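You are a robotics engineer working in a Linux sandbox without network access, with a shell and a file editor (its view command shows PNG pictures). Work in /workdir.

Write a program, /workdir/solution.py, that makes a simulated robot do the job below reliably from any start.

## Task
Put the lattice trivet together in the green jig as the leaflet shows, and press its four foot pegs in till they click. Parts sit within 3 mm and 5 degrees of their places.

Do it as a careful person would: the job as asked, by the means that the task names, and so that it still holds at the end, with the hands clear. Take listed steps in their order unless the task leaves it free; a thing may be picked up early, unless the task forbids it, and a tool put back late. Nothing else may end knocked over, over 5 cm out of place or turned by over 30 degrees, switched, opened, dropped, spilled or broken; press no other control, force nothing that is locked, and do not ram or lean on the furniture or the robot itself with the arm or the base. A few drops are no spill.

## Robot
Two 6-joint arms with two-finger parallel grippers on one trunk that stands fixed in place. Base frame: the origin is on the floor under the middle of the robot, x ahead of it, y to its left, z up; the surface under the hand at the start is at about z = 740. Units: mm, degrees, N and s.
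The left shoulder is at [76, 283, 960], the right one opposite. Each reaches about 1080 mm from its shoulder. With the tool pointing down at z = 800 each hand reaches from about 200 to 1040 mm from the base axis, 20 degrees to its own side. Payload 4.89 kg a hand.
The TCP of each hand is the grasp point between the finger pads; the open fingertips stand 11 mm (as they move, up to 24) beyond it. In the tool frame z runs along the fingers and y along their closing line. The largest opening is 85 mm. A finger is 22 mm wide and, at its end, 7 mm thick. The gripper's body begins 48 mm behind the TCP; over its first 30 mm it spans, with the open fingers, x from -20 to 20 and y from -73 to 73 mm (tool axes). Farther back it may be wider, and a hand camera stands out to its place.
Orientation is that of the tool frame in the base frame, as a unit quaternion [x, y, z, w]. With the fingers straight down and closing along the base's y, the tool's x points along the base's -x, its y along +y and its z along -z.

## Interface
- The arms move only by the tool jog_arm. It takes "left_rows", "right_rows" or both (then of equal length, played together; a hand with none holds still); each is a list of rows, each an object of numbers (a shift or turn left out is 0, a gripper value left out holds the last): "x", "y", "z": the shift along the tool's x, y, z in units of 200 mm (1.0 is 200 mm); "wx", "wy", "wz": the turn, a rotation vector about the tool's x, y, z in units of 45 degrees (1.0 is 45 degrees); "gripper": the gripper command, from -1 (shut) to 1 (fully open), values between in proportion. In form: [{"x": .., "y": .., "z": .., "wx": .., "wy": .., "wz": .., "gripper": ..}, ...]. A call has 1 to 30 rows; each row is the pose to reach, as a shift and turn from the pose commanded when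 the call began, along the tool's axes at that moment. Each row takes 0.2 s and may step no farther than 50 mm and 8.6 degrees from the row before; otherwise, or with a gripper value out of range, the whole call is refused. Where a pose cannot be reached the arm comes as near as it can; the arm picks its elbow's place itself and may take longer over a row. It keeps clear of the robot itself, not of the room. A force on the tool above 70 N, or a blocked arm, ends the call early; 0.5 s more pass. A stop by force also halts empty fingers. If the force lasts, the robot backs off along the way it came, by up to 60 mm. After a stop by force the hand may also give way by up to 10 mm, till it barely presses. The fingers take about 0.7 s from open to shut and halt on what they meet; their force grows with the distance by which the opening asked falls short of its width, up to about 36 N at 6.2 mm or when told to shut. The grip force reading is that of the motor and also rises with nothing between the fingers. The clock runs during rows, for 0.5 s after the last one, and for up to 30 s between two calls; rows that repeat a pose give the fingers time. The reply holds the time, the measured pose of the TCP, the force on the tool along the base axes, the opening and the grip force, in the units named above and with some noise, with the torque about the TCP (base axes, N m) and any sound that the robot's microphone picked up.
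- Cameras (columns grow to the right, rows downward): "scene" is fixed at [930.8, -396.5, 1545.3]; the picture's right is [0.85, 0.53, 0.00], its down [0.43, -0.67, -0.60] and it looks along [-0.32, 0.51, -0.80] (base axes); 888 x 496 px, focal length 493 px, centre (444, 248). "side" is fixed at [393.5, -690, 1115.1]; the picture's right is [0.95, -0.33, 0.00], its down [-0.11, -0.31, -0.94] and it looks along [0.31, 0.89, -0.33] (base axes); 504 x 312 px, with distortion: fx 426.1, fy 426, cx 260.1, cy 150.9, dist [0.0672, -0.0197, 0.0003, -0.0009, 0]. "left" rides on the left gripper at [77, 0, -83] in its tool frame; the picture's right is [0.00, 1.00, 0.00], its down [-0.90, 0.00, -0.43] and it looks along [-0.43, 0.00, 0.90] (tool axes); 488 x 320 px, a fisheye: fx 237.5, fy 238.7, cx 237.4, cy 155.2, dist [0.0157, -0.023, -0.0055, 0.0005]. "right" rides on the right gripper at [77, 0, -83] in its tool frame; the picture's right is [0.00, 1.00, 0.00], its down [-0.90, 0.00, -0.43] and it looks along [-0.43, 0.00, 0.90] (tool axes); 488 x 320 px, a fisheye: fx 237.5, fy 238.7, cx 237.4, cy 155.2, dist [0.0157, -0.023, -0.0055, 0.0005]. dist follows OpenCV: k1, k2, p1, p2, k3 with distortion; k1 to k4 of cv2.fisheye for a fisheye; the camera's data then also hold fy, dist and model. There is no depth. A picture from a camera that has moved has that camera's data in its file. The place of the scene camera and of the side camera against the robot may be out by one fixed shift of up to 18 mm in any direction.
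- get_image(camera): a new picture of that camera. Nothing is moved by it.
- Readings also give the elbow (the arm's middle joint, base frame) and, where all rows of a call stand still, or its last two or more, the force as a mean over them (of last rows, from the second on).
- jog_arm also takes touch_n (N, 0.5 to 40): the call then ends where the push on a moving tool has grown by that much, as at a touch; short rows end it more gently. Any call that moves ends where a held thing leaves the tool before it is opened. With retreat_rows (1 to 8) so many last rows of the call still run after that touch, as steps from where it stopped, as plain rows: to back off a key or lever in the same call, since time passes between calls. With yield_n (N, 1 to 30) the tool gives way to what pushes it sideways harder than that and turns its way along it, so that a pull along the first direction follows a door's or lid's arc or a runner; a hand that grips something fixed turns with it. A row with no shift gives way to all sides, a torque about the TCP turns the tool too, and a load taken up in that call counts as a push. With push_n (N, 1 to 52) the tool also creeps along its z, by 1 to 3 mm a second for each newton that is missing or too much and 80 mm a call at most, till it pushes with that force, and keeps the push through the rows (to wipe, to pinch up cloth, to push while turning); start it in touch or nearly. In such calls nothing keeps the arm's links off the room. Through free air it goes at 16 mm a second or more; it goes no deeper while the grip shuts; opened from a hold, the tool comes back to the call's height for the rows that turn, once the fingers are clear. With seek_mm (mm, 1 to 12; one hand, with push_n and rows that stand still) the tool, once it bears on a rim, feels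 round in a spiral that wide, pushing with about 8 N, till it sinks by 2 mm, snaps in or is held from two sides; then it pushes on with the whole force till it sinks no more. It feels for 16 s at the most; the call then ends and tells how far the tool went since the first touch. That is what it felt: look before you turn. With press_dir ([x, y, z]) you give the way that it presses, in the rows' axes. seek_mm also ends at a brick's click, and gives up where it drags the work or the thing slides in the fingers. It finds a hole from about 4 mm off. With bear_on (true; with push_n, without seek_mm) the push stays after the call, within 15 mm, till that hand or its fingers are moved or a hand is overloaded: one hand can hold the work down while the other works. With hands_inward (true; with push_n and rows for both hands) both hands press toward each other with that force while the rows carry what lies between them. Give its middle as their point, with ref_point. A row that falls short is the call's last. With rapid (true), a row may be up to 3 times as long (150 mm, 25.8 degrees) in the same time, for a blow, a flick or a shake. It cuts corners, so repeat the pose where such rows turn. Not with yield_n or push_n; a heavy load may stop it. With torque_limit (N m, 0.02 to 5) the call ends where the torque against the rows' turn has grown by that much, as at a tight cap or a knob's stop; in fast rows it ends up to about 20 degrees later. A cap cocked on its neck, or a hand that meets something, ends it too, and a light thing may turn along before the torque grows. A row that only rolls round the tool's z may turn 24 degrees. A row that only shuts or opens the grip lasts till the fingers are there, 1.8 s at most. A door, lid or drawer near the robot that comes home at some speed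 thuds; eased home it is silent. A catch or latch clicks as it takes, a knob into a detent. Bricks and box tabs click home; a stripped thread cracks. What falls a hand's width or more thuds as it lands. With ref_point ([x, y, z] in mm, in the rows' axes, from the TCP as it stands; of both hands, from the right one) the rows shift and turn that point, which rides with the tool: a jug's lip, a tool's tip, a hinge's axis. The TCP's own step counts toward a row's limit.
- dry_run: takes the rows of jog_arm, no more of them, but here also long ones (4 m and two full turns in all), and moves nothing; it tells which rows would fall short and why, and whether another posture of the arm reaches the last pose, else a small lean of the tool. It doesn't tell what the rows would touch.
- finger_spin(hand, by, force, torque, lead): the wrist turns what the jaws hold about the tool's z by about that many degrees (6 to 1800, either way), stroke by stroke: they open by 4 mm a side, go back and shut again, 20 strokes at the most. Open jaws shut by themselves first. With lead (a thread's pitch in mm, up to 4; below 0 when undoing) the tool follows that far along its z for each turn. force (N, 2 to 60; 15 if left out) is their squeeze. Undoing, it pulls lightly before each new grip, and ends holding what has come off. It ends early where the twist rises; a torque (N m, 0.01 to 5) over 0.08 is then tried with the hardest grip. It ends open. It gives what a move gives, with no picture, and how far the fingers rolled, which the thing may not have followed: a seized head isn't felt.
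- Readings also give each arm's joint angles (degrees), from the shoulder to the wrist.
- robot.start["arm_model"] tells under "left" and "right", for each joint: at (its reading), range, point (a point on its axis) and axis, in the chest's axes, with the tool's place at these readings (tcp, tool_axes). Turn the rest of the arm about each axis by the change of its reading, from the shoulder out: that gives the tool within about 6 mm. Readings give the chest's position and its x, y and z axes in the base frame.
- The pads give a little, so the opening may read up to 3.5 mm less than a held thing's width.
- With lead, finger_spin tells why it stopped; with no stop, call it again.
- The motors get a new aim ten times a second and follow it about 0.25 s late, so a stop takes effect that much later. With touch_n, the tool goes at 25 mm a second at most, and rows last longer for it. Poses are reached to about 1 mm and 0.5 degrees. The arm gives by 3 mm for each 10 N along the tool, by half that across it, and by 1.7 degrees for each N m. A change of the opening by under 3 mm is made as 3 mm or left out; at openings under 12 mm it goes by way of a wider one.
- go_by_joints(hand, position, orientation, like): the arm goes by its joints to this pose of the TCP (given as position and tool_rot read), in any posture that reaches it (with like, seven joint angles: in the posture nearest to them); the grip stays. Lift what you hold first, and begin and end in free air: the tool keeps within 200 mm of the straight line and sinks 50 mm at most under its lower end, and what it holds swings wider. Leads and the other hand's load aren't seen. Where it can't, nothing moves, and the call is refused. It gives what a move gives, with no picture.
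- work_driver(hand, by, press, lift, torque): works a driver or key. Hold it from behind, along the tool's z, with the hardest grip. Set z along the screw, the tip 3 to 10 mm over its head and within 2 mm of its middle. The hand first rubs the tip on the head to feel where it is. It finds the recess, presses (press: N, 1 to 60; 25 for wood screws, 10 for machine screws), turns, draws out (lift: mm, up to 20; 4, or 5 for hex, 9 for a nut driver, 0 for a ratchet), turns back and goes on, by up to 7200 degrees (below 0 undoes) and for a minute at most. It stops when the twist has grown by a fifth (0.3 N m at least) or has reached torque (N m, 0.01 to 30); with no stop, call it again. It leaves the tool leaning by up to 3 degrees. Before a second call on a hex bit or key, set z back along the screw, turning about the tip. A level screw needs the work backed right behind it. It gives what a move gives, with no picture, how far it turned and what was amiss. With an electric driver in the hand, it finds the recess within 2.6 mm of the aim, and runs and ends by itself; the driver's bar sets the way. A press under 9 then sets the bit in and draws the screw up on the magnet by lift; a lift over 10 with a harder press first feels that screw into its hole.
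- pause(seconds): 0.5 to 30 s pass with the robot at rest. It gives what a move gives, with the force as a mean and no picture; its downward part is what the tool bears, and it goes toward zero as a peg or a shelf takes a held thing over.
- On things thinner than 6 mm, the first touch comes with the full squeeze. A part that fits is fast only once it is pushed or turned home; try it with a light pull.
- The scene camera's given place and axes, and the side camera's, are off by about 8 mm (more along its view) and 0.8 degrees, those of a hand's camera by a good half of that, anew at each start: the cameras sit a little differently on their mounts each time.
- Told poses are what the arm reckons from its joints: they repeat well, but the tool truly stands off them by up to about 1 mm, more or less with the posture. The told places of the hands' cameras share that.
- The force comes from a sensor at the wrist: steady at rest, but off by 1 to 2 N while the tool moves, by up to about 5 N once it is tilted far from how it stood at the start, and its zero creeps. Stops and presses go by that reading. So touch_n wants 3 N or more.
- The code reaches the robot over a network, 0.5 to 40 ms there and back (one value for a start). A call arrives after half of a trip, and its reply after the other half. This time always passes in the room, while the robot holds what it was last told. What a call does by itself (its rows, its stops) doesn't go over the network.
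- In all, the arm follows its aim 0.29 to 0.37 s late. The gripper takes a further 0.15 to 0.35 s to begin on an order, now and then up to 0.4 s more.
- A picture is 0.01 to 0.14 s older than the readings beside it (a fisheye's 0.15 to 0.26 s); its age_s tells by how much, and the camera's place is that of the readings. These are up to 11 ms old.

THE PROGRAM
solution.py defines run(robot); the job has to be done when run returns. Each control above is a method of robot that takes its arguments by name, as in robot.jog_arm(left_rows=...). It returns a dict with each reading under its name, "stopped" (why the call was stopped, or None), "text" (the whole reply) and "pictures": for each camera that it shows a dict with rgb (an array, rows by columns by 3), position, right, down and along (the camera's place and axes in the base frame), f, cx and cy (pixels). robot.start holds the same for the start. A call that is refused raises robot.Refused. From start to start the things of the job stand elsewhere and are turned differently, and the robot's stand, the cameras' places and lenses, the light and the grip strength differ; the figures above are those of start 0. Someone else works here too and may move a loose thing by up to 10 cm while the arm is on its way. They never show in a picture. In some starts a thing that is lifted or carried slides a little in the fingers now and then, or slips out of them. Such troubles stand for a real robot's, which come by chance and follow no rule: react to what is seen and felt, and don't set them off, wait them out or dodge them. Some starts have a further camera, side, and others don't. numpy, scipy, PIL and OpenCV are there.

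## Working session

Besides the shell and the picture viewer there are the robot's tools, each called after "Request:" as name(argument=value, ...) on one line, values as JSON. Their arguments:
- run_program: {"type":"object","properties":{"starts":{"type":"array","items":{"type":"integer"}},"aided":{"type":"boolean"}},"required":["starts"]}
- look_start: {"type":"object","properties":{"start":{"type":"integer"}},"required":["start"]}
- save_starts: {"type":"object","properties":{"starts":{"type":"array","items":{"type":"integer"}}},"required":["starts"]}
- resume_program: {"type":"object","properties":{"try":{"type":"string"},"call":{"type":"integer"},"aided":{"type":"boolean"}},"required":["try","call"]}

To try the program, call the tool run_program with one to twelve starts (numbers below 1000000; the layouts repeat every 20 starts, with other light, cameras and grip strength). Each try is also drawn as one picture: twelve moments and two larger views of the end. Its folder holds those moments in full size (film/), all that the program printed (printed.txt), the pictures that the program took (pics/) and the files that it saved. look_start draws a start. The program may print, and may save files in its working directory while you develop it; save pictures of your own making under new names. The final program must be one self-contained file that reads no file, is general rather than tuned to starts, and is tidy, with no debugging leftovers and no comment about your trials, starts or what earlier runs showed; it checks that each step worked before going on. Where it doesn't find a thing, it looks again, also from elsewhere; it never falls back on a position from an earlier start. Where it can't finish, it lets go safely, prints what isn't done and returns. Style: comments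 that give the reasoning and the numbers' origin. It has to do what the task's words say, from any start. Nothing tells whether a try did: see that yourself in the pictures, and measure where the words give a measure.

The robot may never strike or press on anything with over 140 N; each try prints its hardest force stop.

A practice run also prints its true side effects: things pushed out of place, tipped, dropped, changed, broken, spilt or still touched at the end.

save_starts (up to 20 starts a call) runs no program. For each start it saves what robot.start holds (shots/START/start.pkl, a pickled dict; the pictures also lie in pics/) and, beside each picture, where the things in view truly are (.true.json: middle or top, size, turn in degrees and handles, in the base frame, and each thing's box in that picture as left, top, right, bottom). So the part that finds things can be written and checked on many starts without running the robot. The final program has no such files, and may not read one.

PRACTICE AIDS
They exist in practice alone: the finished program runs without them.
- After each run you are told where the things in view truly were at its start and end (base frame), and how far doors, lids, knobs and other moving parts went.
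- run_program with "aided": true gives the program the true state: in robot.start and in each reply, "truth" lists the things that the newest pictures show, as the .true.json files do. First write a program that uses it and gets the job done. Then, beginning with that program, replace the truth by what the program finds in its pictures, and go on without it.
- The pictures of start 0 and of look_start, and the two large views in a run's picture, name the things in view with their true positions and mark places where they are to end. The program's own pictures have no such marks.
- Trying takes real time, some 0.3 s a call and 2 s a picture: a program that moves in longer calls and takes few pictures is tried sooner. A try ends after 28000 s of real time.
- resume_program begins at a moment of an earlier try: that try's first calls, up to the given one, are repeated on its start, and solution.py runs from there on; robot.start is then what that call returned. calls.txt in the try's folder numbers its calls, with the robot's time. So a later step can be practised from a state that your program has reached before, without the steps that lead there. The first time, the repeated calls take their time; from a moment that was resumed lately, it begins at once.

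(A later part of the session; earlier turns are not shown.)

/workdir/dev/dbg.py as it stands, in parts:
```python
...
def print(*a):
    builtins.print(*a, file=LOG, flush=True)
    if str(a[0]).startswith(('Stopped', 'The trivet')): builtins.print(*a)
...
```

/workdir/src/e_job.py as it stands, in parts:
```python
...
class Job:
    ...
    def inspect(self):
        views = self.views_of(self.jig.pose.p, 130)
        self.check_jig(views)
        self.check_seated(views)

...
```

```bash
cd /workdir && cat src/d_plan.py
```

```text
# ------------------------------------------------------------------ planning

def tilt_of(pose):
    return np.degrees(np.arccos(np.clip(pose.R[2, 2], -1, 1)))


def roll_of(pose):
    """How far a slat is rolled about its length; 0 is the way up that it is used."""
    return np.degrees(np.arctan2(pose.R[2, 1], pose.R[2, 2]))


def slat_grasps(slat):
    """Flat on two faces. One that stands on an edge may also be pinched from above by two edges."""
    roll = roll_of(slat.pose)
    ways = [(0, face, (2, 0, -2, -4)) for face in range(-180, 181, 90) if abs(roll - face) < 55]
    askew = abs(wrap(roll, 90))
    if askew > 15:
        # The jaws don't square it then, and they ride up unless they pass its deeper edge.
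        edge = np.hypot(WIDTH, HEIGHT) / 2 * np.sin(np.radians(48 - askew))
        ways.append((10, roll, (edge + 6, edge + 4)))
    # Steps of 4 mm find the cells of the lattice, which are 6 mm wider than a finger.
    steps = np.arange(-21, 22) * PITCH / 12
    for cost, face, depths in ways:
        for spin, lean, along in itertools.product((0, 180), (0, 10, -10, 20), steps):
            on_notch = face % 180 != 0 and abs(wrap(along, PITCH)) > 12     # little to bear on
            yield (cost + abs(face) / 9 + abs(lean) / 5 + abs(along) / 4 + 15 * on_notch,
                   Pose((along, 0, 0), turn(x=-face) @ attitude(spin, lean)), depths)


def peg_grasps(peg):
    if tilt_of(peg.pose) < 15:
        for spin, lean in itertools.product(range(0, 360, 30), (0, 10, 20)):
            yield lean / 5, Pose(R=attitude(spin - peg.pose.yaw(), lean)), (5, 3.5, 2, 0)
        return
    # A fallen peg is taken by the pads' corner, with the hand leaning part way toward its axis.
    # Hand and peg then share the right angle between them, and neither meets the surface.
    up, axis = peg.pose.R[2], peg.pose.R[:, 2]
    for spin, lean, corner in itertools.product((0, 180), range(-180, 180, 10), (0, -6, 6)):
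        R = attitude(np.degrees(np.arctan2(up[1], up[0])) + spin, lean)
        camera_low = (peg.pose.R @ R)[2, 0] < 0
        cost = abs(lean) / 10 + 3 * camera_low + abs(corner) / 6
        yield cost, Pose(R[:, 0] * corner, R), (5, 2, -1, -3)
    if abs(axis[2]) < 0.3:                  # lying along a wall, it has only its two ends free
        for spin, aside in itertools.product((90, -90), (0, -3, 3, -6, 6)):
            R = peg.pose.R.T @ attitude(np.degrees(np.arctan2(axis[1], axis[0])) + spin)
            yield 20 + abs(aside), Pose(R[:, 0] * aside - (0, 0, STEM_LENGTH / 2), R), (4, 2)
    if axis[2] < -0.3:                      # head down in a cell of the lattice, only its stem
        for spin, lean in itertools.product(range(0, 360, 30), (0, 20, -20, 35, -35)):
            R = peg.pose.R.T @ attitude(spin, lean)
            near_tip = 0, 0, 4 - HEAD_HEIGHT / 2 - STEM_LENGTH
            yield 20 + 20 * abs(R[2, 1]), Pose(near_tip, R), (5, 2)


def grasps(part, yaw):
    """Tool poses in the part's frame that would hold it, each with its air, the best first.

    A depth is how far the fingertips reach past the grasped point. Deep, central and square is
    best, with little turning from `yaw`; leans are for what lies far away or askew. Where there
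    is no room for more, 4 mm of air on each side will do.
    """
    ranked = []
    for cost, frame, depths in (peg_grasps if part.stuff == 'peg' else slat_grasps)(part):
        R = part.pose.R @ frame.R
        if R[2, 2] < -np.cos(np.radians(58)):       # any flatter and the hand's body touches
            heading = angles_of(R)[0]
            cost += abs(heading) / 90 + abs(heading - yaw) / 400
            ranked += [(cost - depth + 30 * (air < AIR), frame.backed(tip_of(0) - depth), air)
                       for depth in depths for air in (AIR, 8)]
    return [option[1:] for option in sorted(ranked, key=lambda option: option[0])]


def width_of(part, held):
    """How wide the part is between the jaws."""
    return round(np.ptp(part.outline() @ held.R[1]))


def in_jaws(part, held):
    """How a part that lay at `held` in the tool's frame sits once the jaws have squared it."""
    across, axis = np.eye(3)[1], held.R[:, 2]
    if part.stuff == 'peg' and abs(axis[1]) < 0.7:
        face = (across - axis * axis[1]) / np.sqrt(1 - axis[1] ** 2)
    else:
        face = max(np.r_[held.R.T, -held.R.T], key=lambda normal: normal[1])
        if face[1] < np.cos(np.radians(14)):        # held by two edges, it stays as it is
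            face = across
    R = turn(*np.degrees(np.cross(face, across))) @ held.R
    spread = part.outline() @ R[1]
    return Pose((held.p[0], -(spread.max() + spread.min()) / 2, held.p[2]), R)


def resting(part, held, jig, side):
    """Orientations in which to let a part go, the best first, each with the one that it falls into.

    Let go within 28 degrees of lying on a face, a slat falls onto that face: its section
    tips only at about 40. A peg is laid with its head toward the arm's own side; on its
    head, it falls over from 35 degrees on.
    """
    if part.stuff == 'peg':
        turns = [attitude(yaw, lean) @ held.R
                 for yaw in range(-120, 121, 30) for lean in range(-55, 56, 5)]
        turns.sort(key=lambda R: 4 * abs(R[2, 2]) - side * R[1, 2])
        return [(R, R) for R in turns if R[2, 2] > -np.cos(np.radians(40))]
    roll, ways = roll_of(Pose(R=DOWN @ held.R)), []
    for face, short, heading in itertools.product((0, 90, -90, 180), (0, 14, 28), (90, -90, 0, 180)):
        off, along = wrap(roll - face), jig.R @ turn(z=heading)
        if abs(off) < 58:
            ways.append((along @ turn(x=face + np.clip(off, -short, short)), along @ turn(x=face)))
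    return ways


class Planner:
    """Works out how to move one part through the model as it stands."""

    def __init__(self, jig, scene, part):
        self.jig, self.part = jig.pose, part
        others = [other for other in scene if other is not part]
        self.floor, self.wide_floor = Floor(jig, others), Floor(jig, others, margin=4)

    def free(self, arm, tool, lift):
        return self.floor.allows(tool) and arm.reaches(tool) and arm.reaches(tool.raised(lift))

    def hand_clearance(self, tool, *gaps):
        return min(self.floor.clearance(tool(hand_points(gap))) for gap in gaps)

    def clear_grasps(self, yaw):
        """The grasps, with their openings, that leave the fingers some room on all sides."""
        for grasp, air in grasps(self.part, yaw):
            tool, width = self.part.pose @ grasp, width_of(self.part, grasp.inv())
            gaps = width, width + air, width + 1.3 * air
            if all(self.hand_clearance(tool @ Pose((x, 0, 0)), *gaps) > 1.5 for x in both(1)):
                yield grasp, width + air

    def grasp(self, arms, place):
        """An arm, grasp and opening that bring the part to its place, or else nearer to that."""
        uses = functools.partial(self.way_in, place=place), self.handover, self.rest
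        clear = self.clear_grasps(angles_of(arms[0].aim.R)[0])
        for use, options in zip(uses, itertools.tee(clear, len(uses))):
            for grasp, opening in options:
                held = in_jaws(self.part, grasp.inv())
                for arm in arms:
                    if use(arm, held) and self.free(arm, self.part.pose @ grasp, 60):
                        return arm, grasp, opening
        return None

    def way_in(self, arm, held, place, allowed=None):
        """The tool pose that puts the part, so held, into its place. None if there is none.

        A slat fits either way round, a peg in any. The hand may land `allowed` mm before
        the part is home. A peg only has to be started: the fingertips press it on from there.
        """
        peg, now = self.part.stuff == 'peg', angles_of((self.part.pose @ held.inv()).R)[0]
        if not peg and abs(held.R[1, 1]) < 0.99:    # its sides don't lie on the pads
            return None
        if allowed is None:
            allowed = GUIDED['peg'] - 1 if peg else -1
        options = []
        for spin in range(0, 360, 30 if peg else 180):
            tool = self.jig @ place.turned(z=spin) @ held.inv()
            if tool.R[2, 2] < -0.5:
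                short, yaw = -self.hand_clearance(tool, WIDTH, RELEASED), angles_of(tool.R)[0]
                if short < allowed:
                    options.append((max(short, 0) + (abs(yaw) + 2 * abs(yaw - now)) / 90, tool))
        options.sort(key=lambda option: option[0])
        return next((tool for _, tool in options if self.free(arm, tool, 50)), None)

    def handover(self, arm, held):
        """The two tool poses that pass a slat, held by the wrong faces, to the other hand. Or None.

        One hand can't roll far enough over a flat board. So each comes from its own side, rolled
        by 45 degrees, over the jig, and the second gets the slat a quarter turn nearer to upright.
        """
        if self.part.stuff == 'peg' or np.abs(held.R[1]).max() < 0.97:
            return None
        for heading, roll in itertools.product((0, 180), (45, -45, 135, -135)):
            slat = Pose(self.jig.p, turn(z=heading) @ turn(x=roll))
            give = slat @ held.inv()
            # The second hand takes the land that is farther from the first one's knuckles.
            land = slat.p - (np.copysign(PITCH, give.backed(60).p[0] - slat.p[0]), 0, 0)
            take = Pose(land, attitude(roll=45 * arm.sign)).backed(tip_of(0) - 5)
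            square = abs(give.R[:, 2] @ take.R[:, 2]) < 0.1 and give.R[2, 2] < 0
            if square and slat.R[:, 2] @ (give.R[:, 2] - take.R[:, 2]) > 0.5:
                hand = hand_points(HEIGHT + AIR)
                points = np.r_[give(hand), take(hand), slat(self.part.outline())]
                lift = CLEARANCE - self.wide_floor.clearance(points)
                give, take = give.raised(lift), take.raised(lift)
                if self.free(arm, give, 50) and self.free(arm.partner, take, 50):
                    return give, take
        return None

    def rest(self, arm, held):
        """A tool pose that lays the part on a free spot of the board. None if there is none."""
        part, floor, side, peg = self.part, self.wide_floor, arm.sign, self.part.stuff == 'peg'
        places = self.jig(grid(range(*BOARD_X, 8), range(*BOARD_Y, 8), [-JIG_HEIGHT]))
        places = places[np.abs(floor(places) - floor.board) < 1]
        # Near the arm's own side there is the most freedom to take a peg again.
        handy = self.jig((0, side * 200, 0)) if peg else part.pose.p
        places = places[np.argsort(np.linalg.norm(places - handy, axis=1))]
        hand = np.vstack([hand_points(gap) for gap in (WIDTH, width_of(part, held) + AIR)])
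        under_hand = -3 if peg else 1       # a peg may fall the last 3 mm
        # Leave bare board all round it, for the fingers, and more where it may roll.
        margins = grid((-AIR, 0, AIR), (-AIR, 0, AIR), [0]) * (2 if peg else 1)
        for R, flat in resting(part, held, self.jig, side):
            tool = Pose((0, 0, -(part.outline() @ R[2]).min()), R) @ held.inv()
            if tool(hand)[:, 2].min() < under_hand:
                continue
            room = ((part.outline()[::3] @ flat.T)[:, None] + margins).reshape(-1, 3)
            spots = places[np.abs(floor(places[:, None] + room) - floor.board).max(1) < 1]
            spots = spots[floor.clearance(spots[:, None] + tool(hand)) > under_hand]
            for spot in spots[::max(len(spots) // 8, 1)]:
                if self.free(arm, Pose(spot + tool.p, tool.R), 50):
                    return Pose(spot + tool.p, tool.R)
        return None

    def way_out(self):
        """The shift, along a free way, that leaves the most room round a part that is hemmed in."""
        ends = [(0, 0, 4), (0, 0, -20)] if self.part.stuff == 'peg' else [(-88, 0, 0), (88, 0, 0)]
        core = self.part.pose(np.linspace(*ends, 23)) - (0, 0, 3)
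        ways = np.array([self.jig.R @ turn(z=angle)[:, 0] for angle in range(0, 360, 15)])
        ring = (core[:, None] + 25 * ways).reshape(-1, 3)
        lowest = min(self.floor(core[11]), self.floor.board) - 1        # not off the board
        options = []
        for way, far in itertools.product(ways, range(30, 91, 15)):
            swept = core + np.linspace(6, far, 20)[:, None, None] * way
            if self.floor(swept[-1, 11]) >= lowest and self.wide_floor.clearance(swept).min() > 0:
                room = np.mean(self.floor(ring + far * way) < ring[:, 2])
                options.append((room - far / 2000, far * way))
        return max(options, key=lambda option: option[0])[1] if options else None

    def route(self, arm, goal):
        """Tool poses that carry the load low over the model, so that a slip is a short fall.

        Of several curves, the one is taken that passes over the least. None if there is none.
        """
        points = np.vstack([arm.held(self.part.outline()), hand_points(WIDTH)])
        start, shares = arm.aim, np.linspace(0, 1, 61)
        turns = [pose.R for pose in between(start, goal, np.minimum(shares / 0.7, 1))]
        body = points @ np.transpose(turns, (0, 2, 1))
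        straight = start.p[:2] + np.outer(shares, (goal.p - start.p)[:2])
        routes = []
        for bend in grid(*[range(-160, 161, 80)] * 2):
            line = np.zeros((len(shares), 3))
            line[:, :2] = straight + np.outer(2 * shares * (1 - shares), bend)
            line[:, 2] = CLEARANCE - self.wide_floor.clearance(body + line[:, None])
            fall = line[:, 2] + body[:, :, 2].min(1) - self.floor.board
            steps = np.linalg.norm(np.diff(line[:, :2], axis=0), axis=1)
            routes.append((steps @ fall[1:].clip(CLEARANCE) ** 2, line))
        for _, line in sorted(routes, key=lambda route: route[0]):
            # Rise early and sink late, by 1 mm for each mm of the way.
            apart = np.linalg.norm(line[:, None, :2] - line[:, :2], axis=2)
            line[:, 2] = (line[:, 2] - (apart - 8).clip(0)).max(1)
            path = [Pose(p, R) for p, R in zip(line, turns)]
            if all(self.floor.allows(pose) and arm.reaches(pose) for pose in path[::10]):
                return path
        return None
```

```bash
cd /workdir && sed -n 1,370p src/e_job.py
```

```text
# ------------------------------------------------------------------- the job

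class GiveUp(Exception):
    """The job can't be finished."""


CATCH = 6           # a peg stops up to so far above its seat, on its catch or on the lower slat
DRILLED = 0.06      # hole contrast: a plain slat shows none, a drilled one 0.12 and more
SEATED = 2.2        # touch is true to 1.2 mm, and the lowest rim is 4 mm above a seat
SPARE_TRIES = 24    # two for each step


class Job:
    def __init__(self, robot):
        self.robot = robot
        self.arms = left, right = Arm(robot, 'left'), Arm(robot, 'right')
        left.partner, right.partner = right, left
        self.arm = None                 # the one at work; the other is parked
        self.jig = None
        self.parts, self.racks = [], []
        self.in_work = None             # the part whose step is under way
        self.lost = []                  # parts taken out of the model, to be found anew
        self.only_pressed = False       # that step had left the part lying and only pressed it

    def run(self):
        self.find_jig()
        for arm in sorted(self.arms, key=lambda arm: arm is not self.arm):
            self.calibrate(arm)
            self.take_stock()
        inspected = False
        for _ in range(len(STEPS) + SPARE_TRIES):
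            try:
                if self.in_work:
                    self.start_over()
                for stuff in ENTRY:
                    while self.missing(stuff):
                        self.search(stuff)
                if self.to_do():
                    self.install(*self.to_do()[0])
                elif inspected:
                    return
                else:
                    inspected = True
                    self.inspect()
            except Trouble as trouble:
                print(f'{trouble}; trying again')
        raise GiveUp('too many tries failed')

    # ---- the model

    def scene(self):
        if self.jig is None:
            return []
        board = Part('board', self.jig.pose.levelled(self.jig.pose.p[2]))
        return [self.jig, board] + self.racks + self.parts

    def seated(self, stuff=None):
        return [part for part in self.parts if part.place and stuff in (None, part.stuff)]

    def loose(self, stuff):
        return [part for part in self.parts if not part.place and part.stuff == stuff]

    def missing(self, stuff):
        return 4 - sum(part.stuff == stuff for part in self.parts)

    def forget(self, part):
        self.parts.remove(part)
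        self.lost.append(part)

    def to_do(self):
        filled = [part.place for part in self.seated()]
        return [step for step in STEPS if step[2] not in filled]

    def board(self):
        return self.arm.level - JIG_HEIGHT

    def planner(self, part):
        return Planner(self.jig, self.scene(), part)

    def move_jig(self, pose):
        self.jig.pose = pose
        for part in self.seated():
            part.pose = pose @ part.place

    def look(self):
        """A picture from the working hand, its colours balanced on the bare board."""
        arm, view = self.arm, self.arm.look()
        if self.jig:
            side = np.arange(120, BOARD_Y[1], 10)
            board = grid(range(-100, 190, 10), np.r_[-side, side], [-JIG_HEIGHT])
            uv = view.project(self.jig.pose(board))[None]
            free = usable(view, draw(view, [])[2]).astype(np.float32)
            colours = sample(view.rgb, uv)[sample(free, uv, outside=0) > 0.9]
            if len(colours) > 150:
                arm.gain = COLOURS['board'][0] / np.maximum(np.median(colours, axis=0), 10)
        view.rgb = view.rgb * arm.gain.astype(np.float32)
        return view

    # ---- moving the empty hand

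    def travel(self, goal, gap):
        """Go to a pose over the top of everything on the board."""
        arm = self.arm
        safe = (self.jig.pose.p[2] if self.jig else TABLE + 50) + 80
        over = [pose.raised(max(safe - pose.p[2], 0)) for pose in (arm.aim, goal)]
        if arm.aim.p[2] < safe - 1 and abs(gap - arm.gap) > 3:
            arm.go(over[0], settle=0)       # the fingers change only in free air
        arm.go(*over, goal, gap=gap, settle=2)

    def use(self, arm):
        if arm is not self.arm:
            arm.partner.park()
            self.arm = arm

    def nearest_first(self, *points):
        """The arms, by their distance from these points. A change of arms counts as 60 mm."""
        def distance(arm):
            far = np.linalg.norm(np.array(points)[:, :2] - arm.pivots[0, :2], axis=1).max()
            return far + 60 * (arm is not self.arm)
        return sorted(self.arms, key=distance)

    def view_of(self, point, height, yaw=0, lean=0):
        """The working hand's view of a point, leaning more if it is far. None if out of reach."""
        floor = self.jig and Floor(self.jig, self.scene())
        for more in (0, 15, 30):
            R = attitude(yaw * (1 - more / 45), lean + more)
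            eye, along = self.arm.camera.p, self.arm.camera.R[:, 2]
            goal = Pose(point - R @ (eye + along * (height - eye[2]) / along[2]), R)
            clear = not floor or floor.allows(goal) and floor.clearance(goal(hand_points(85))) > 20
            if clear and self.arm.reaches(goal):
                self.travel(goal, gap=85)
                return self.look()
        return None

    def views_of(self, point, height, sides=(-110, 0, 110)):
        """Views of a point from different sides, for its height to show."""
        self.use(self.nearest_first(point)[0])
        views = [self.view_of(point, height, yaw, 10) for yaw in sides]
        return [view for view in views if view]

    def sweep(self, points, first):
        """Views from high over these points, those near `first` first."""
        for point in sorted(points, key=lambda point: np.linalg.norm(point - first)):
            self.use(self.nearest_first(point)[0])
            view = self.view_of(point, 210)
            if view:
                yield point, view

    # ---- finding the jig

    def find_jig(self):
        level = TABLE + BOARD_HEIGHT + JIG_HEIGHT
        middle = np.array([650, 0, level])                  # of the arms' reach
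        first = [(middle, [View(picture) for picture in self.robot.start['pictures'].values()])]
        table = grid((450, 620, 790), (-450, -225, 0, 225, 450), [level])
        later = ((point, [view]) for point, view in self.sweep(table, middle))
        for point, views in itertools.chain(first, later):
            for _, pose in spots(views, [], 'jig', [level], point[:2], (450, 650))[:2]:
                self.use(self.nearest_first(pose.p)[0])
                view = self.view_of(pose.p, 150)
                closer = view and spots([view], [], 'jig', [level], pose.p[:2], (220, 220))
                pose = closer and self.locate(view, closer[0][1])
                if pose:
                    self.jig = Part('jig', pose.levelled(pose.p[2]))
                    return
        raise GiveUp('the green jig was not found')

    @staticmethod
    def locate(view, guess):
        """The empty jig's pose by one view, or None. A raw camera may be 20 mm off the guess."""
        results = []
        for shift in sorted(grid((0, -12, 12), (0, -12, 12), [0]), key=np.linalg.norm):
            jig = Part('jig', Pose(guess.p + shift, guess.R))
            results.append((fit([view], [], jig, (20, 20, 20, 3, 3, 5), (12, 6, 4, 2)), jig.pose))
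            if results[-1][0] > 0.8:
                break
        support, pose = max(results, key=lambda result: result[0])
        print('      locate', len(results), '%.2f' % support)  #DBG
        return pose if support > 0.5 else None

    def calibrate(self, arm):
        """Find how the camera sits on the hand, from five views of the empty jig.

        Its told pose is off by some 5 mm and 0.5 degrees. Turned and leaned views
        agree on the jig's place only with that error taken out.
        """
        self.use(arm)
        jig, sights = self.jig, []
        for height, yaw, lean in ((110, 0, 0), (70, 80, 0), (70, -80, 0), (70, 0, 22), (80, 0, -15),
                                  (100, 50, 15), (100, -50, 15), (120, 110, 0), (120, -110, 0)):
            view = len(sights) < 5 and self.view_of(jig.pose.p, height, yaw, lean)
            seen = view and self.locate(view, jig.pose)
            if seen:
                sights.append((view.pose, view.pose.inv() @ seen))
        if len(sights) < 4:
            raise GiveUp(f'the {arm.side} camera does not show the jig clearly')
        corners = grid(both(70), both(70), [0])

        def misses(x):
            true = Pose(x[6:9], turn(z=x[9]))(corners)
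            apart = [(told.nudged(x[:6]) @ seen)(corners) - true for told, seen in sights]
            return np.r_[np.ravel(apart), x[:3] / 30, x[3:6] / 5]       # the error is small

        guess = np.r_[np.zeros(6), jig.pose.p, jig.pose.yaw()]
        x = least_squares(misses, guess, loss='soft_l1', f_scale=0.3).x
        arm.camera, arm.level = arm.camera.nudged(x[:6]), x[8]
        jig.pose = Pose(x[6:9], turn(z=x[9]))
        print('calib', arm.side, x, len(sights), 'rms %.2f' % np.sqrt(np.mean(misses(x) ** 2)))  #DBG

    def check_jig(self, views):
        """Fit the jig with what is seated in it. It has some play, and the board is loose."""
        level = self.jig.pose.levelled(self.arm.level)

        def fits(guess, sigma, reaches):
            self.move_jig(guess)
            support = fit(views, self.scene(), self.jig, sigma, reaches, riders=self.seated())
            print('      jig', (level.inv() @ self.jig.pose).vector(), '%.2f' % support)  #DBG
            return support > 0.45

        if fits(level, (3, 3, 1, 0.3, 0.3, 1), (4, 2)):
            return
        found = spots(views, [], 'jig', [level.p[2]], level.p[:2], (250, 250))[:1]
        if not any(fits(guess, (20, 20, 1, 0.3, 0.3, 5), (16, 8, 4, 2))
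                   for guess in [level] + [pose for _, pose in found]):
            self.move_jig(level)
            raise Trouble('the jig does not show where it was')
        moved = self.jig.pose.levelled(level.p[2]) @ level.inv()
        if np.linalg.norm(self.jig.pose.p - level.p) > 4:       # beyond its play: the board moved
            for part in self.racks + self.parts:
                if not part.place:
                    part.pose = moved @ part.pose

    def check_seated(self, views):
        """What doesn't show in its seat counts as loose, and its step is done anew."""
        for part in self.seated():
            shown, drawn = agreement(views, self.scene(), part)
            drawn > 100 and shown < 0.1 * drawn and print('      seated?', part.name, part.place.p[:2], '%.0f of %.0f' % (shown, drawn))  #DBG
            if drawn > 100 and shown < -0.1 * drawn:
                part.place = None
                raise Trouble(f'a {part.name} does not show in its place')

    def check_loose(self, views):
        """A falling part may have pushed other slats: follow those, and forget any that is gone."""
        for slat in self.loose('walnut') + self.loose('maple'):
            before, (shown, drawn) = slat.pose, agreement(views, self.scene(), slat)
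            if drawn < 1000:                # under a third of it is in view
                continue
            support = fit(views, self.scene(), slat, (6, 6, 0, 0, 0, 4), (10, 4, 2), axes=np.eye(3))
            better = agreement(views, self.scene(), slat)[0] > max(shown, 0) + 0.08 * drawn
            # One view is true to 3 mm.
            moved = np.abs(slat.pose(slat.outline()) - before(slat.outline())).max() > 3
            (better and moved or shown < 0) and print('      loose', slat.name, '%.2f %.0f of %.0f' % (support, shown, drawn), better, slat.pose.p - before.p)  #DBG
            if not (support > 0.5 and better and moved):
                slat.pose = before
                if shown < -0.1 * drawn:
                    self.forget(slat)

    def inspect(self):
        views = self.views_of(self.jig.pose.p, 130)
        self.check_jig(views)
        self.check_seated(views)

    # ---- finding the parts

    def identify(self, views, stuff, top, jumbled):
        """Model the part whose top is seen about there. A jumbled one may lie any way."""
        part, floor = Part(stuff, top), Floor(self.jig, self.scene())
        if stuff == 'peg':
            guesses, sigma = [top.raised(-HEAD_HEIGHT / 2)], (5, 5, 5, 15, 15, 0)
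            if jumbled:
                guesses += [top.raised(-3).turned(x=180)] + [
                    top.raised(-3).turned(z=heading).turned(x=tilt)
                    for tilt in (90, 50, 120) for heading in range(0, 360, 30)]
        else:
            rolls, sigma = range(-180, 180, 45 if jumbled else 90), (8, 6, 2, 1, 0.5, 4)
            guesses = [top.raised(-HEIGHT / 2).turned(x=roll) for roll in rolls]
            if jumbled:
                guesses += [floor.bear(part, pose) for pose in guesses]
                sigma = 8, 6, 6, 15, 5, 4

        def choose(poses, reaches):
            # A slat seldom turns right over, so that needs the better fit.
            weights = [1 - abs(roll_of(pose)) / 1500 * (stuff != 'peg') for pose in poses]
            return fit_best(views, self.scene(), part, list(zip(weights, poses)), sigma, reaches)

        support = choose(guesses, (10, 5, 2) if jumbled else (6, 3, 2))
        if jumbled and stuff != 'peg':      # its long edges may fit, but a notch or a face off
            others = grid((0, -PITCH / 2, PITCH / 2), [0], [0], (0, 90, 180, -90), [0], [0])
            support = choose([part.pose.nudged(other) for other in others], (6, 3, 2))
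        shown, drawn = agreement(views, self.scene(), part)
        print('    identify', stuff, '%.2f' % support, '%.0f/%.0f' % (shown, drawn), self.say(part, views), 'roll %.0f' % roll_of(part.pose), stuff != 'peg' and hole_contrast(views, self.scene(), part))  #DBG
        if support < 0.25 or shown < (0.15 if stuff == 'peg' else 0.05) * drawn:
            return
        lost = [other for other in self.lost if other.stuff == stuff]
        if lost:                            # it is most likely the nearest of those
            same = min(lost, key=lambda other: np.linalg.norm(other.pose.p - part.pose.p))
            self.lost.remove(same)
            part.holes_seen = np.clip(same.holes_seen, -4, 4)
        self.parts.append(part)
        self.square_up(part, floor)
        self.judge_holes(views, part, 0.3 if jumbled else 1)

    def judge_holes(self, views, part, weight):
        """Add what the views show of a slat's holes. The likeliest two of a wood are drilled."""
        if part.stuff == 'peg':
            return
        contrast = hole_contrast(views, self.scene(), part)
        if contrast is not None and tilt_of(part.pose) < 45:
            part.holes_seen += weight * np.clip(contrast / DRILLED - 1, -1, 1)
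        slats = [slat for slat in self.parts if slat.stuff == part.stuff]
        for rank, slat in enumerate(sorted(slats, key=lambda slat: -slat.holes_seen)):
            slat.drilled = rank < 2

    def square_up(self, part, floor):
        """What stands nearly upright in the rack, or lies nearly flat, does so exactly."""
        pose, ground = part.pose, floor(part.pose.p) + self.board() - floor.board
        height, tilt = pose.p[2] - ground, tilt_of(pose)
        if ground > self.board() + 1:
            return
        if part.stuff != 'peg':
            propped = abs(pose.R[2, 0]) > 0.02 and floor(pose(part.outline())).max() > floor(pose.p)
            if tilt < 15 and not propped and abs(height - HEIGHT / 2) < 6:
                part.pose = pose.levelled(ground + HEIGHT / 2)
        elif tilt < 20 and abs(height - RACKED) < 4:
            part.pose = pose.levelled(ground + RACKED)
            rack = Pose((*pose.p[:2], ground + RACK_HEIGHT), self.jig.pose.R)
            self.racks.append(Part('rack', rack))
        elif abs(tilt - 90) < 12 and abs(height - HEAD) < 3:
            heading = np.degrees(np.arctan2(pose.R[1, 2], pose.R[0, 2]))
            part.pose = Pose((*pose.p[:2], ground + HEAD), turn(z=heading) @ turn(y=90))

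    def take_stock(self):
        """Find the parts on the working arm's half of the board."""
        side = self.arm.sign
        points = self.jig.pose([(-10, side * 245, 0), (120, side * 260, 0), (160, side * 80, 0)])
        views = list(filter(None, [self.view_of(point, 150) for point in points]))
        middle = self.jig.pose((np.mean(BOARD_X), side * BOARD_Y[1] / 2, 0))[:2]
        for stuff in ENTRY:
            level = self.board() + (RACKED + HEAD_HEIGHT / 2 if stuff == 'peg' else HEIGHT)
            for score, top in spots(views, self.scene(), stuff, [level], middle, (260, 260)):
                x, y, _ = self.jig.pose.inv()(top.p)
                on_this_half = BOARD_X[0] < x < BOARD_X[1] and side * y > 0
                if score > 0.4 and on_this_half and self.missing(stuff):
                    self.identify(views, stuff, top, jumbled=False)

    def search(self, stuff):
        """Find a part that the model lacks: where it was lost first, then all over the board."""
        near = next((part for part in self.lost if part.stuff == stuff), self.jig).pose.p
        levels = self.board() + np.arange(-7, 56, 6.2)
        lacking, floor = self.missing(stuff), Floor(self.jig, self.scene())
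        # A part may be moved by 100 mm, and a peg may roll. But behind the board stands the
        # leaflet, with pictures of the parts, and beyond its ends lie other wooden things.
        lo, hi = np.transpose([BOARD_X, BOARD_Y]) + [(-300, -150), (100, 150)]

        def candidates(views, point, half):
            found = views and spots(views, self.scene(), stuff, levels, point[:2], [half] * 2, floor)
            print('    spots', [('%.2f' % s, np.round(self.jig.pose.inv()(p.p))) for s, p in found[:4]])  #DBG
            # A peg's spot scores 1/3 where it is merely hidden.
            return [top for score, top in found[:3] if score > (0.36 if stuff == 'peg' else 0.25)
                    and np.all(np.abs(2 * self.jig.pose.inv()(top.p)[:2] - lo - hi) < hi - lo)]

        board = self.jig.pose(grid((-250, -70, 130), (-330, -110, 110, 330), [0]))
        later = (top.p for point, view in self.sweep(board, near)
                 for top in candidates([view], point, 250))
        for point in itertools.chain([np.r_[near[:2], self.arm.level]], later):
            views = self.views_of(point, 130)
            for top in candidates(views, point, 200):
                if stuff == 'peg' or np.linalg.norm(top.p[:2] - point[:2]) > 50:
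```

```bash
cd /workdir && sed -n 371,700p src/e_job.py
```

```text
                    closer = self.views_of(top.p, 70 if stuff == 'peg' else 130)
                    for top in candidates(closer, top.p, 40)[:1]:
                        self.identify(closer, stuff, top, jumbled=True)
                else:
                    self.identify(views, stuff, top, jumbled=True)
                if self.missing(stuff) < lacking:
                    return
        raise GiveUp(f'a {stuff} part was not found')

    # ---- handling a part

    def pick(self, part, place):
        """Look at the part from just short of the grasp, and take it."""
        for _ in range(3):
            arms = self.nearest_first(part.pose.p, self.jig.pose(place.p))
            plan = self.planner(part).grasp(arms, place)
            if plan is None:
                self.drag(part)
                raise Trouble(f'the {part.name} lay where no hand could take it')
            arm, grasp, opening = plan
            self.use(arm)
            self.travel((part.pose @ grasp).backed(35), gap=opening)
            # One view says little of height and tilt, so only the place and heading are fitted.
            views, before = [self.look()], part.pose
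            support = fit(views, self.scene(), part, (6, 6, 0, 0, 0, 3), (10, 4, 2), axes=np.eye(3))
            shown, drawn = agreement(views, self.scene(), part)
            print('    pick', '%.0f/%.0f' % (shown, drawn), arm.side, angles_of((part.pose @ grasp).R), grasp.p, opening, 'moved', (before.inv() @ part.pose).vector(), '%.2f' % support, self.say(part, views))  #DBG
            if shown <= (0.15 if support < 0.4 else -0.1) * drawn:
                part.pose = before
                raise Trouble(f'the {part.name} is not where it was')
            if np.linalg.norm(part.pose.p - before.p) < 6:
                break
        askew, drilled = tilt_of(part.pose) > 2, part.drilled
        self.judge_holes(views, part, 0.3 if askew else 2)
        if part.drilled != drilled:
            raise Trouble(f'seen from close by, that one is a {part.name}')
        arm.take(part, part.pose @ grasp)
        if askew:                           # the jaws may have turned it another way than reckoned
            arm.go(arm.aim.raised(25), step=8, settle=2)
            self.check_load(self.look(), in_doubt=True)

    def carry(self, goal):
        """Lift the load straight up, then take it along a low route at 75 mm/s."""
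        arm = self.arm
        path = self.planner(arm.load).route(arm, goal)
        if path is None:
            raise Trouble(f'there is no way to carry the {arm.load.name}')
        rows = path[:1]
        for pose, following in zip(path, path[1:]):
            step = (rows[-1].inv() @ following).vector()
            if np.linalg.norm(step[:3]) > 15 or np.linalg.norm(step[3:]) > 6:
                rows.append(pose)
        print('    route', [np.round(self.jig.pose.inv()(p(arm.held.p))) for p in path[::15]])  #DBG
        arm.go(*rows, path[-1], goal, step=15, settle=2)

    def check_load(self, view, in_doubt):
        """Measure how the part sits in the fingers.

        The grasp tells its depth and swing better than one picture does. So they are
        fitted only in doubt, and changed only where that explains the picture clearly better.
        """
        arm, part = self.arm, self.arm.load
        scene, peg = self.scene(), part.stuff == 'peg'
        grasped, reaches = arm.pose @ arm.held, (4, 2) if peg else (8, 4, 2)
        axes = arm.pose.R @ arm.plumb       # y across the jaws, z upright when the part was taken
        best = 0.25, grasped                # with less support than that, the picture says nothing

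        def consider(shifts, sigma, margin):
            nonlocal best
            guesses = [(1 - 0.004 * np.abs(v).sum(),
                        Pose(grasped.p + axes @ v[:3], turn(*axes @ v[3:]) @ grasped.R))
                       for v in shifts]
            support = fit_best([view], scene, part, guesses, sigma, reaches, axes=axes)
            print('      load', len(shifts), (part.pose.p - grasped.p) @ axes, turn_of(part.pose.R @ grasped.R.T) @ axes, '%.2f' % support, self.say(part, [view]), 'gap', arm.gap)  #DBG
            if support > best[0] + margin:
                best = support, part.pose

        consider(np.zeros((1, 6)), (3, 1, 0, 0.3, 0, 0.5), 0)
        # A peg is dark in the hand's shadow, so little of its outline may show though all is well.
        if in_doubt or best[0] < 0.4 and not peg:
            consider(np.zeros((1, 6)), (3, 1, 2, 0.5, 5, 0.5), 0.06)
            if best[0] < 0.4:
                rolls = [0] if peg else (0, -25, 25)
                consider(grid((0, -6, 6), [0], (0, -5), rolls, (0, -8, 8, -20, 20), [0]),
                         (4, 1, 3, 10 * (not peg), 6, 1), 0.1)
        part.pose = best[1]
        if part.pose is grasped and not peg:
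            raise Trouble(f'the {part.name} does not sit in the fingers as it should')
        arm.held = arm.pose.inv() @ part.pose

    def mates(self, part, place):
        """The seated slats that this part has to fit."""
        if part.stuff == 'peg':
            return [mate for mate in self.seated('maple') if mate.place.p[1] == place.p[1]]
        return self.seated('walnut') if part.stuff == 'maple' else []

    def sight(self, place, in_doubt=False):
        """The tool pose that seats the held part, by a picture of both it and its place."""
        arm, part, view = self.arm, self.arm.load, self.look()
        self.check_jig([view])
        self.check_load(view, in_doubt)
        self.check_seated([view])
        # What is seated has 0.5 mm of play, so aim midway between where the mates really are.
        shifts = []
        for mate in self.mates(part, place):
            fit([view], self.scene(), mate, (0.5, 0.5, 0.1, 0.1, 0.1, 0.2), (3, 2))
            shifts.append((self.jig.pose.inv() @ mate.pose @ mate.place.inv())(place.p) - place.p)
        if shifts:
            place = Pose(place.p + (np.max(shifts, 0) + np.min(shifts, 0)) * (0.5, 0.5, 0), place.R)
        tool = self.planner(part).way_in(arm, arm.held, place, allowed=GUIDED[part.stuff])
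        if tool is None:
            raise Trouble(f'the {part.name} has slid too far in the fingers')
        return tool

    def seat(self, place):
        """Lower the held part into its place. If it stops on a rim, feel round and look again."""
        arm, part = self.arm, self.arm.load
        entry = ENTRY[part.stuff]
        home = CATCH * (part.stuff == 'peg') + 1.5
        tool = self.sight(place)
        # The same picture would err the same way, so later tries step 1 mm to each side.
        for attempt, offset in enumerate(((0, 0), (0, 0), (1, 0), (-1, 0), (0, 1), (0, -1))):
            arm.go(tool.raised(entry + 6), step=5, settle=2)
            tool = self.sight(place, in_doubt=attempt > 0)
            tool = Pose(tool.p + (*offset, 0), tool.R)
            arm.go(tool.raised(entry + 4), step=3)
            arm.feel(tool.raised(-3), 6)
            t1 = arm.pose.p[2] - tool.p[2]  #DBG
            for force, wiggle in ((6, 0), (5, 2.5), (5, 2.5)):
                arm.bear(force, wiggle)
                left = arm.pose.p[2] - tool.p[2]
                print('    touch', attempt, wiggle, '%.1f %.1f' % (t1, left), (arm.pose.p - tool.p)[:2], arm.heard)  #DBG
                if left < home:
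                    return
            # It is in, too, if the hand has landed first. And a part may have slid 3 mm down the
            # fingers: if it stops that high once more, the press will tell.
            landing = -self.planner(part).hand_clearance(tool, arm.gap)
            if left < landing + 1.5 or attempt and left < home + 2.5:
                return
            if left > entry + 1:            # it bears on the rim, which tells how low it hangs
                arm.held = arm.pose.inv() @ (arm.pose @ arm.held).raised(entry - left)
                tool = tool.raised(left - entry)
            arm.go(arm.aim.raised(tool.p[2] + entry + 6 - arm.aim.p[2]), step=5, settle=0)
        for mate in self.mates(part, place):    # the fault may be theirs: check them anew
            mate.place = None
        raise Trouble(f'the {part.name} does not go in')

    def hand_over(self):
        """Pass the held slat to the other hand, where that turns it nearer to upright."""
        giver, taker, part = self.arm, self.arm.partner, self.arm.load
        poses = self.planner(part).handover(giver, giver.held)
        if poses is None:
            return
        self.carry(poses[0])
        part.pose = giver.pose @ giver.held
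        print('    hand over', giver.side, angles_of(poses[0].R), np.round(poses[0].p), np.round(poses[1].p))  #DBG
        try:
            taker.go(poses[1].backed(60), gap=HEIGHT + AIR)
            taker.take(part, poses[1])
            giver.load, self.arm = None, taker
        finally:
            self.arm.partner.release(HEIGHT + AIR, back=60)
            self.arm.partner.park()

    def put_down(self):
        """Lay the held part on the board, to take it anew."""
        arm, part = self.arm, self.arm.load
        part.pose = arm.pose @ arm.held
        tool = self.planner(part).rest(arm, arm.held)
        if tool is None:
            tool = arm.aim                  # lower it where it is
        else:
            self.carry(tool.raised(CLEARANCE))
        print('    put down', angles_of(tool.R), np.round(self.jig.pose.inv()(tool(arm.held.p))))  #DBG
        arm.feel(tool.raised(-60), 4, step=2.5)
        arm.release(width_of(part, arm.held) + AIR)

    def fingertips_at(self, point, heading):
        """The tool pose that sets the shut fingertips on a point, lengthwise along `heading`."""
        arm = self.arm
        # Of the two ways round, take the one nearer to both the present yaw and none.
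        handy = angles_of(arm.aim.R)[0] / 2
        yaw = min((heading - 180, heading, heading + 180), key=lambda yaw: abs(yaw - handy))
        for lean in (0, 10, 20):
            R = attitude(yaw, lean)
            tips = hand_points(0) @ R.T
            tool = Pose(point - tips[tips[:, 2] < tips[:, 2].min() + 1].mean(0), R)
            if arm.reaches(tool):
                break
        return tool

    def drag(self, part):
        """Draw a part that is hemmed in toward free space, with the shut fingertips on its top."""
        shift = self.planner(part).way_out()
        print('    drag', shift)  #DBG
        if shift is None:
            return
        self.use(self.nearest_first(part.pose.p)[0])
        tool = self.fingertips_at(part.pose.p, np.degrees(np.arctan2(shift[1], shift[0])))
        self.travel(tool.raised(35), gap=0)
        self.arm.feel(tool, 4, step=4)
        self.arm.go(Pose(self.arm.aim.p + shift, tool.R), step=4,
                    push_n=4, press_dir=(-tool.R[2]).tolist())
        part.pose = Pose(part.pose.p + shift, part.pose.R)

    def press(self, point, heading, force, wiggle=0):
        """Press on a point with the shut fingertips. Gives how far above it they stop."""
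        arm, tool = self.arm, self.fingertips_at(point, heading)
        high = max(arm.aim.p[2], tool.p[2] + 20)
        over = [pose.raised(high - pose.p[2]) for pose in (arm.aim, tool)]
        arm.go(*over, tool.raised(ENTRY['peg']), gap=0, step=25)
        touched = arm.feel(tool.raised(-4), 6, step=4)
        if touched and arm.pose.p[2] - tool.p[2] < 13:      # what stands higher isn't started
            arm.bear(force, wiggle)
        left = arm.pose.p[2] - tool.p[2] + 0.7              # the shut fingertips give that much
        print('    press %.1f' % left, arm.gap, arm.reply[arm.side + '_contact_force'], arm.reply['stopped'])  #DBG
        arm.go(tool.raised(20), step=10, settle=0)
        return left

    def press_slat(self, place):
        """Press a slat down on both sides of its middle. Gives how far it stands proud."""
        pose = self.jig.pose @ place
        points = pose([(x, 0, HEIGHT / 2) for x in both(PITCH)])
        for force, wiggle in ((8, 0), (8, 2.5), (20, 0)):
            proud = max((self.press(point, pose.yaw(), force, wiggle) for point in points), key=abs)
            if not SEATED < proud < 12:
                break
        return proud

    def press_peg(self, peg, place):
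        """Press a peg till it clicks, which takes 15 to 20 N. Gives how far it stands proud."""
        arm, top = self.arm, (self.jig.pose @ place)((0, 0, HEAD_HEIGHT / 2))
        for force, wiggle in ((28, 0), (20, 2), (40, 0)):
            proud = self.press(top, 0, force, wiggle)
            if arm.clicked or not -SEATED < proud < 13:
                break
        if arm.clicked or abs(proud) > SEATED:
            return proud
        # No click was heard, yet it feels home: a picture has to say so too.
        arm.go(arm.aim, gap=RELEASED + 20, settle=2)
        views = [self.look()]
        self.check_jig(views)
        pose = self.jig.pose @ place
        guesses = [(1, pose.raised(dz)) for dz in (0, 4, 8)]
        support = fit_best(views, self.scene(), peg, guesses, (0.5, 0.5, 2, 1, 1, 0), (4, 2))
        print('    peg after', peg.pose.p - pose.p, '%.2f' % support, self.say(peg, views))  #DBG
        return max(proud, peg.pose.p[2] - pose.p[2])

    def is_started(self, part, place):
        """Whether a part lies so well on its place that a press may bring it home."""
        off = (self.jig.pose @ place).inv() @ part.pose
        if part.stuff == 'peg':
            in_line = np.hypot(*off((0, 0, -STEM_LENGTH))[:2]) < STEM
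            return in_line and tilt_of(off) < 15 and off.p[2] < 14
        in_line = np.hypot(*off.p[:2]) < 2.5 and abs(wrap(off.yaw(), 180)) < 1.5
        return in_line and tilt_of(off) < 8 and off.p[2] < 4

    def bring(self, part, place):
        """Take a loose part and put it into its place."""
        self.pick(part, place)
        tool = self.planner(part).way_in(self.arm, self.arm.held, place)
        if tool is None:
            raise Trouble(f'the {part.name} has to be laid down and taken anew')
        self.carry(tool.raised(ENTRY[part.stuff] + CLEARANCE))
        self.seat(place)
        self.arm.release()

    def install(self, stuff, drilled, place):
        """One step of the leaflet, with the nearest such part, or one that lies on others."""
        goal = self.jig.pose(place.p)
        parts = [part for part in self.loose(stuff) if part.drilled == drilled]
        part = min(parts, key=lambda part: np.linalg.norm(part.pose.p - goal) - 30 * part.pose.p[2])
        self.in_work = part
        print('==', part.name, place.p[:2], 'time', self.arm.reply['time'])  #DBG
        for arm in self.arms:
            arm.clicked = False
        self.only_pressed = not self.only_pressed and self.is_started(part, place)
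        if self.only_pressed:
            self.use(self.nearest_first(goal)[0])
        else:
            self.bring(part, place)
        proud = self.press_peg(part, place) if stuff == 'peg' else self.press_slat(place)
        if abs(proud) > SEATED:
            raise Trouble(f'the {part.name} is {proud:.0f} mm off its seat')
        part.place, part.pose = place, self.jig.pose @ place
        part.holes_seen = np.inf if drilled else -np.inf
        self.in_work, self.only_pressed = None, False

    def start_over(self):
        """After a failed step: empty the hand, forget where the part lies, and look round."""
        self.free_hand()
        part, self.in_work = self.in_work, None
        self.forget(part)
        self.check_jig(self.views_of(self.jig.pose.p, 130, sides=[0]))
        self.check_loose(self.views_of(part.pose.p, 130, sides=[0]))

    def free_hand(self):
        for step in (self.hand_over, self.put_down):
            try:
                if self.arm.load:
                    step()
            except Trouble as trouble:
                print(trouble)
        arm = self.arm
        if arm.load or STEM < arm.gap < RELEASED - 3:
            arm.release()
        arm.go(arm.aim.backed(30), step=10, settle=0)

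    def withdraw(self):
        """Lay down whatever is held, and take both hands clear."""
        for step in [self.free_hand] * bool(self.arm) + [arm.park for arm in self.arms]:
            try:
                step()
            except Trouble as trouble:
                print(trouble)


def run(robot):
    job = Job(robot)
    try:
        job.run()
    except (GiveUp, Trouble) as reason:
        print(f'Stopped: {reason}')
    finally:
        job.withdraw()
    for stuff, drilled, place in job.to_do():
        print(f'Not done: the {name_of(stuff, drilled)} at {place.p[:2].tolist()} in the jig')
    if not job.to_do():
        print('The trivet is together and its four pegs are home.')
```

```bash
cd /workdir/dev && python3 - <<'E'
from ed import sub
import inspect, ed
print(inspect.getsource(ed))
E
```

```text
def sub(f, *pairs):
    f='/workdir/src/'+f; s=open(f).read()
    for a,b in zip(pairs[::2],pairs[1::2]):
        if isinstance(a,tuple):
            assert s.count(a[0])==1,(f,a,s.count(a[0])); i=s.index(a[0]); j=s.index(a[1],i) if a[1] else len(s); s=s[:i]+b+s[j:]
        else:
            assert s.count(a)==1,(f,a,s.count(a)); s=s.replace(a,b)
    open(f,'w').write(s)
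```

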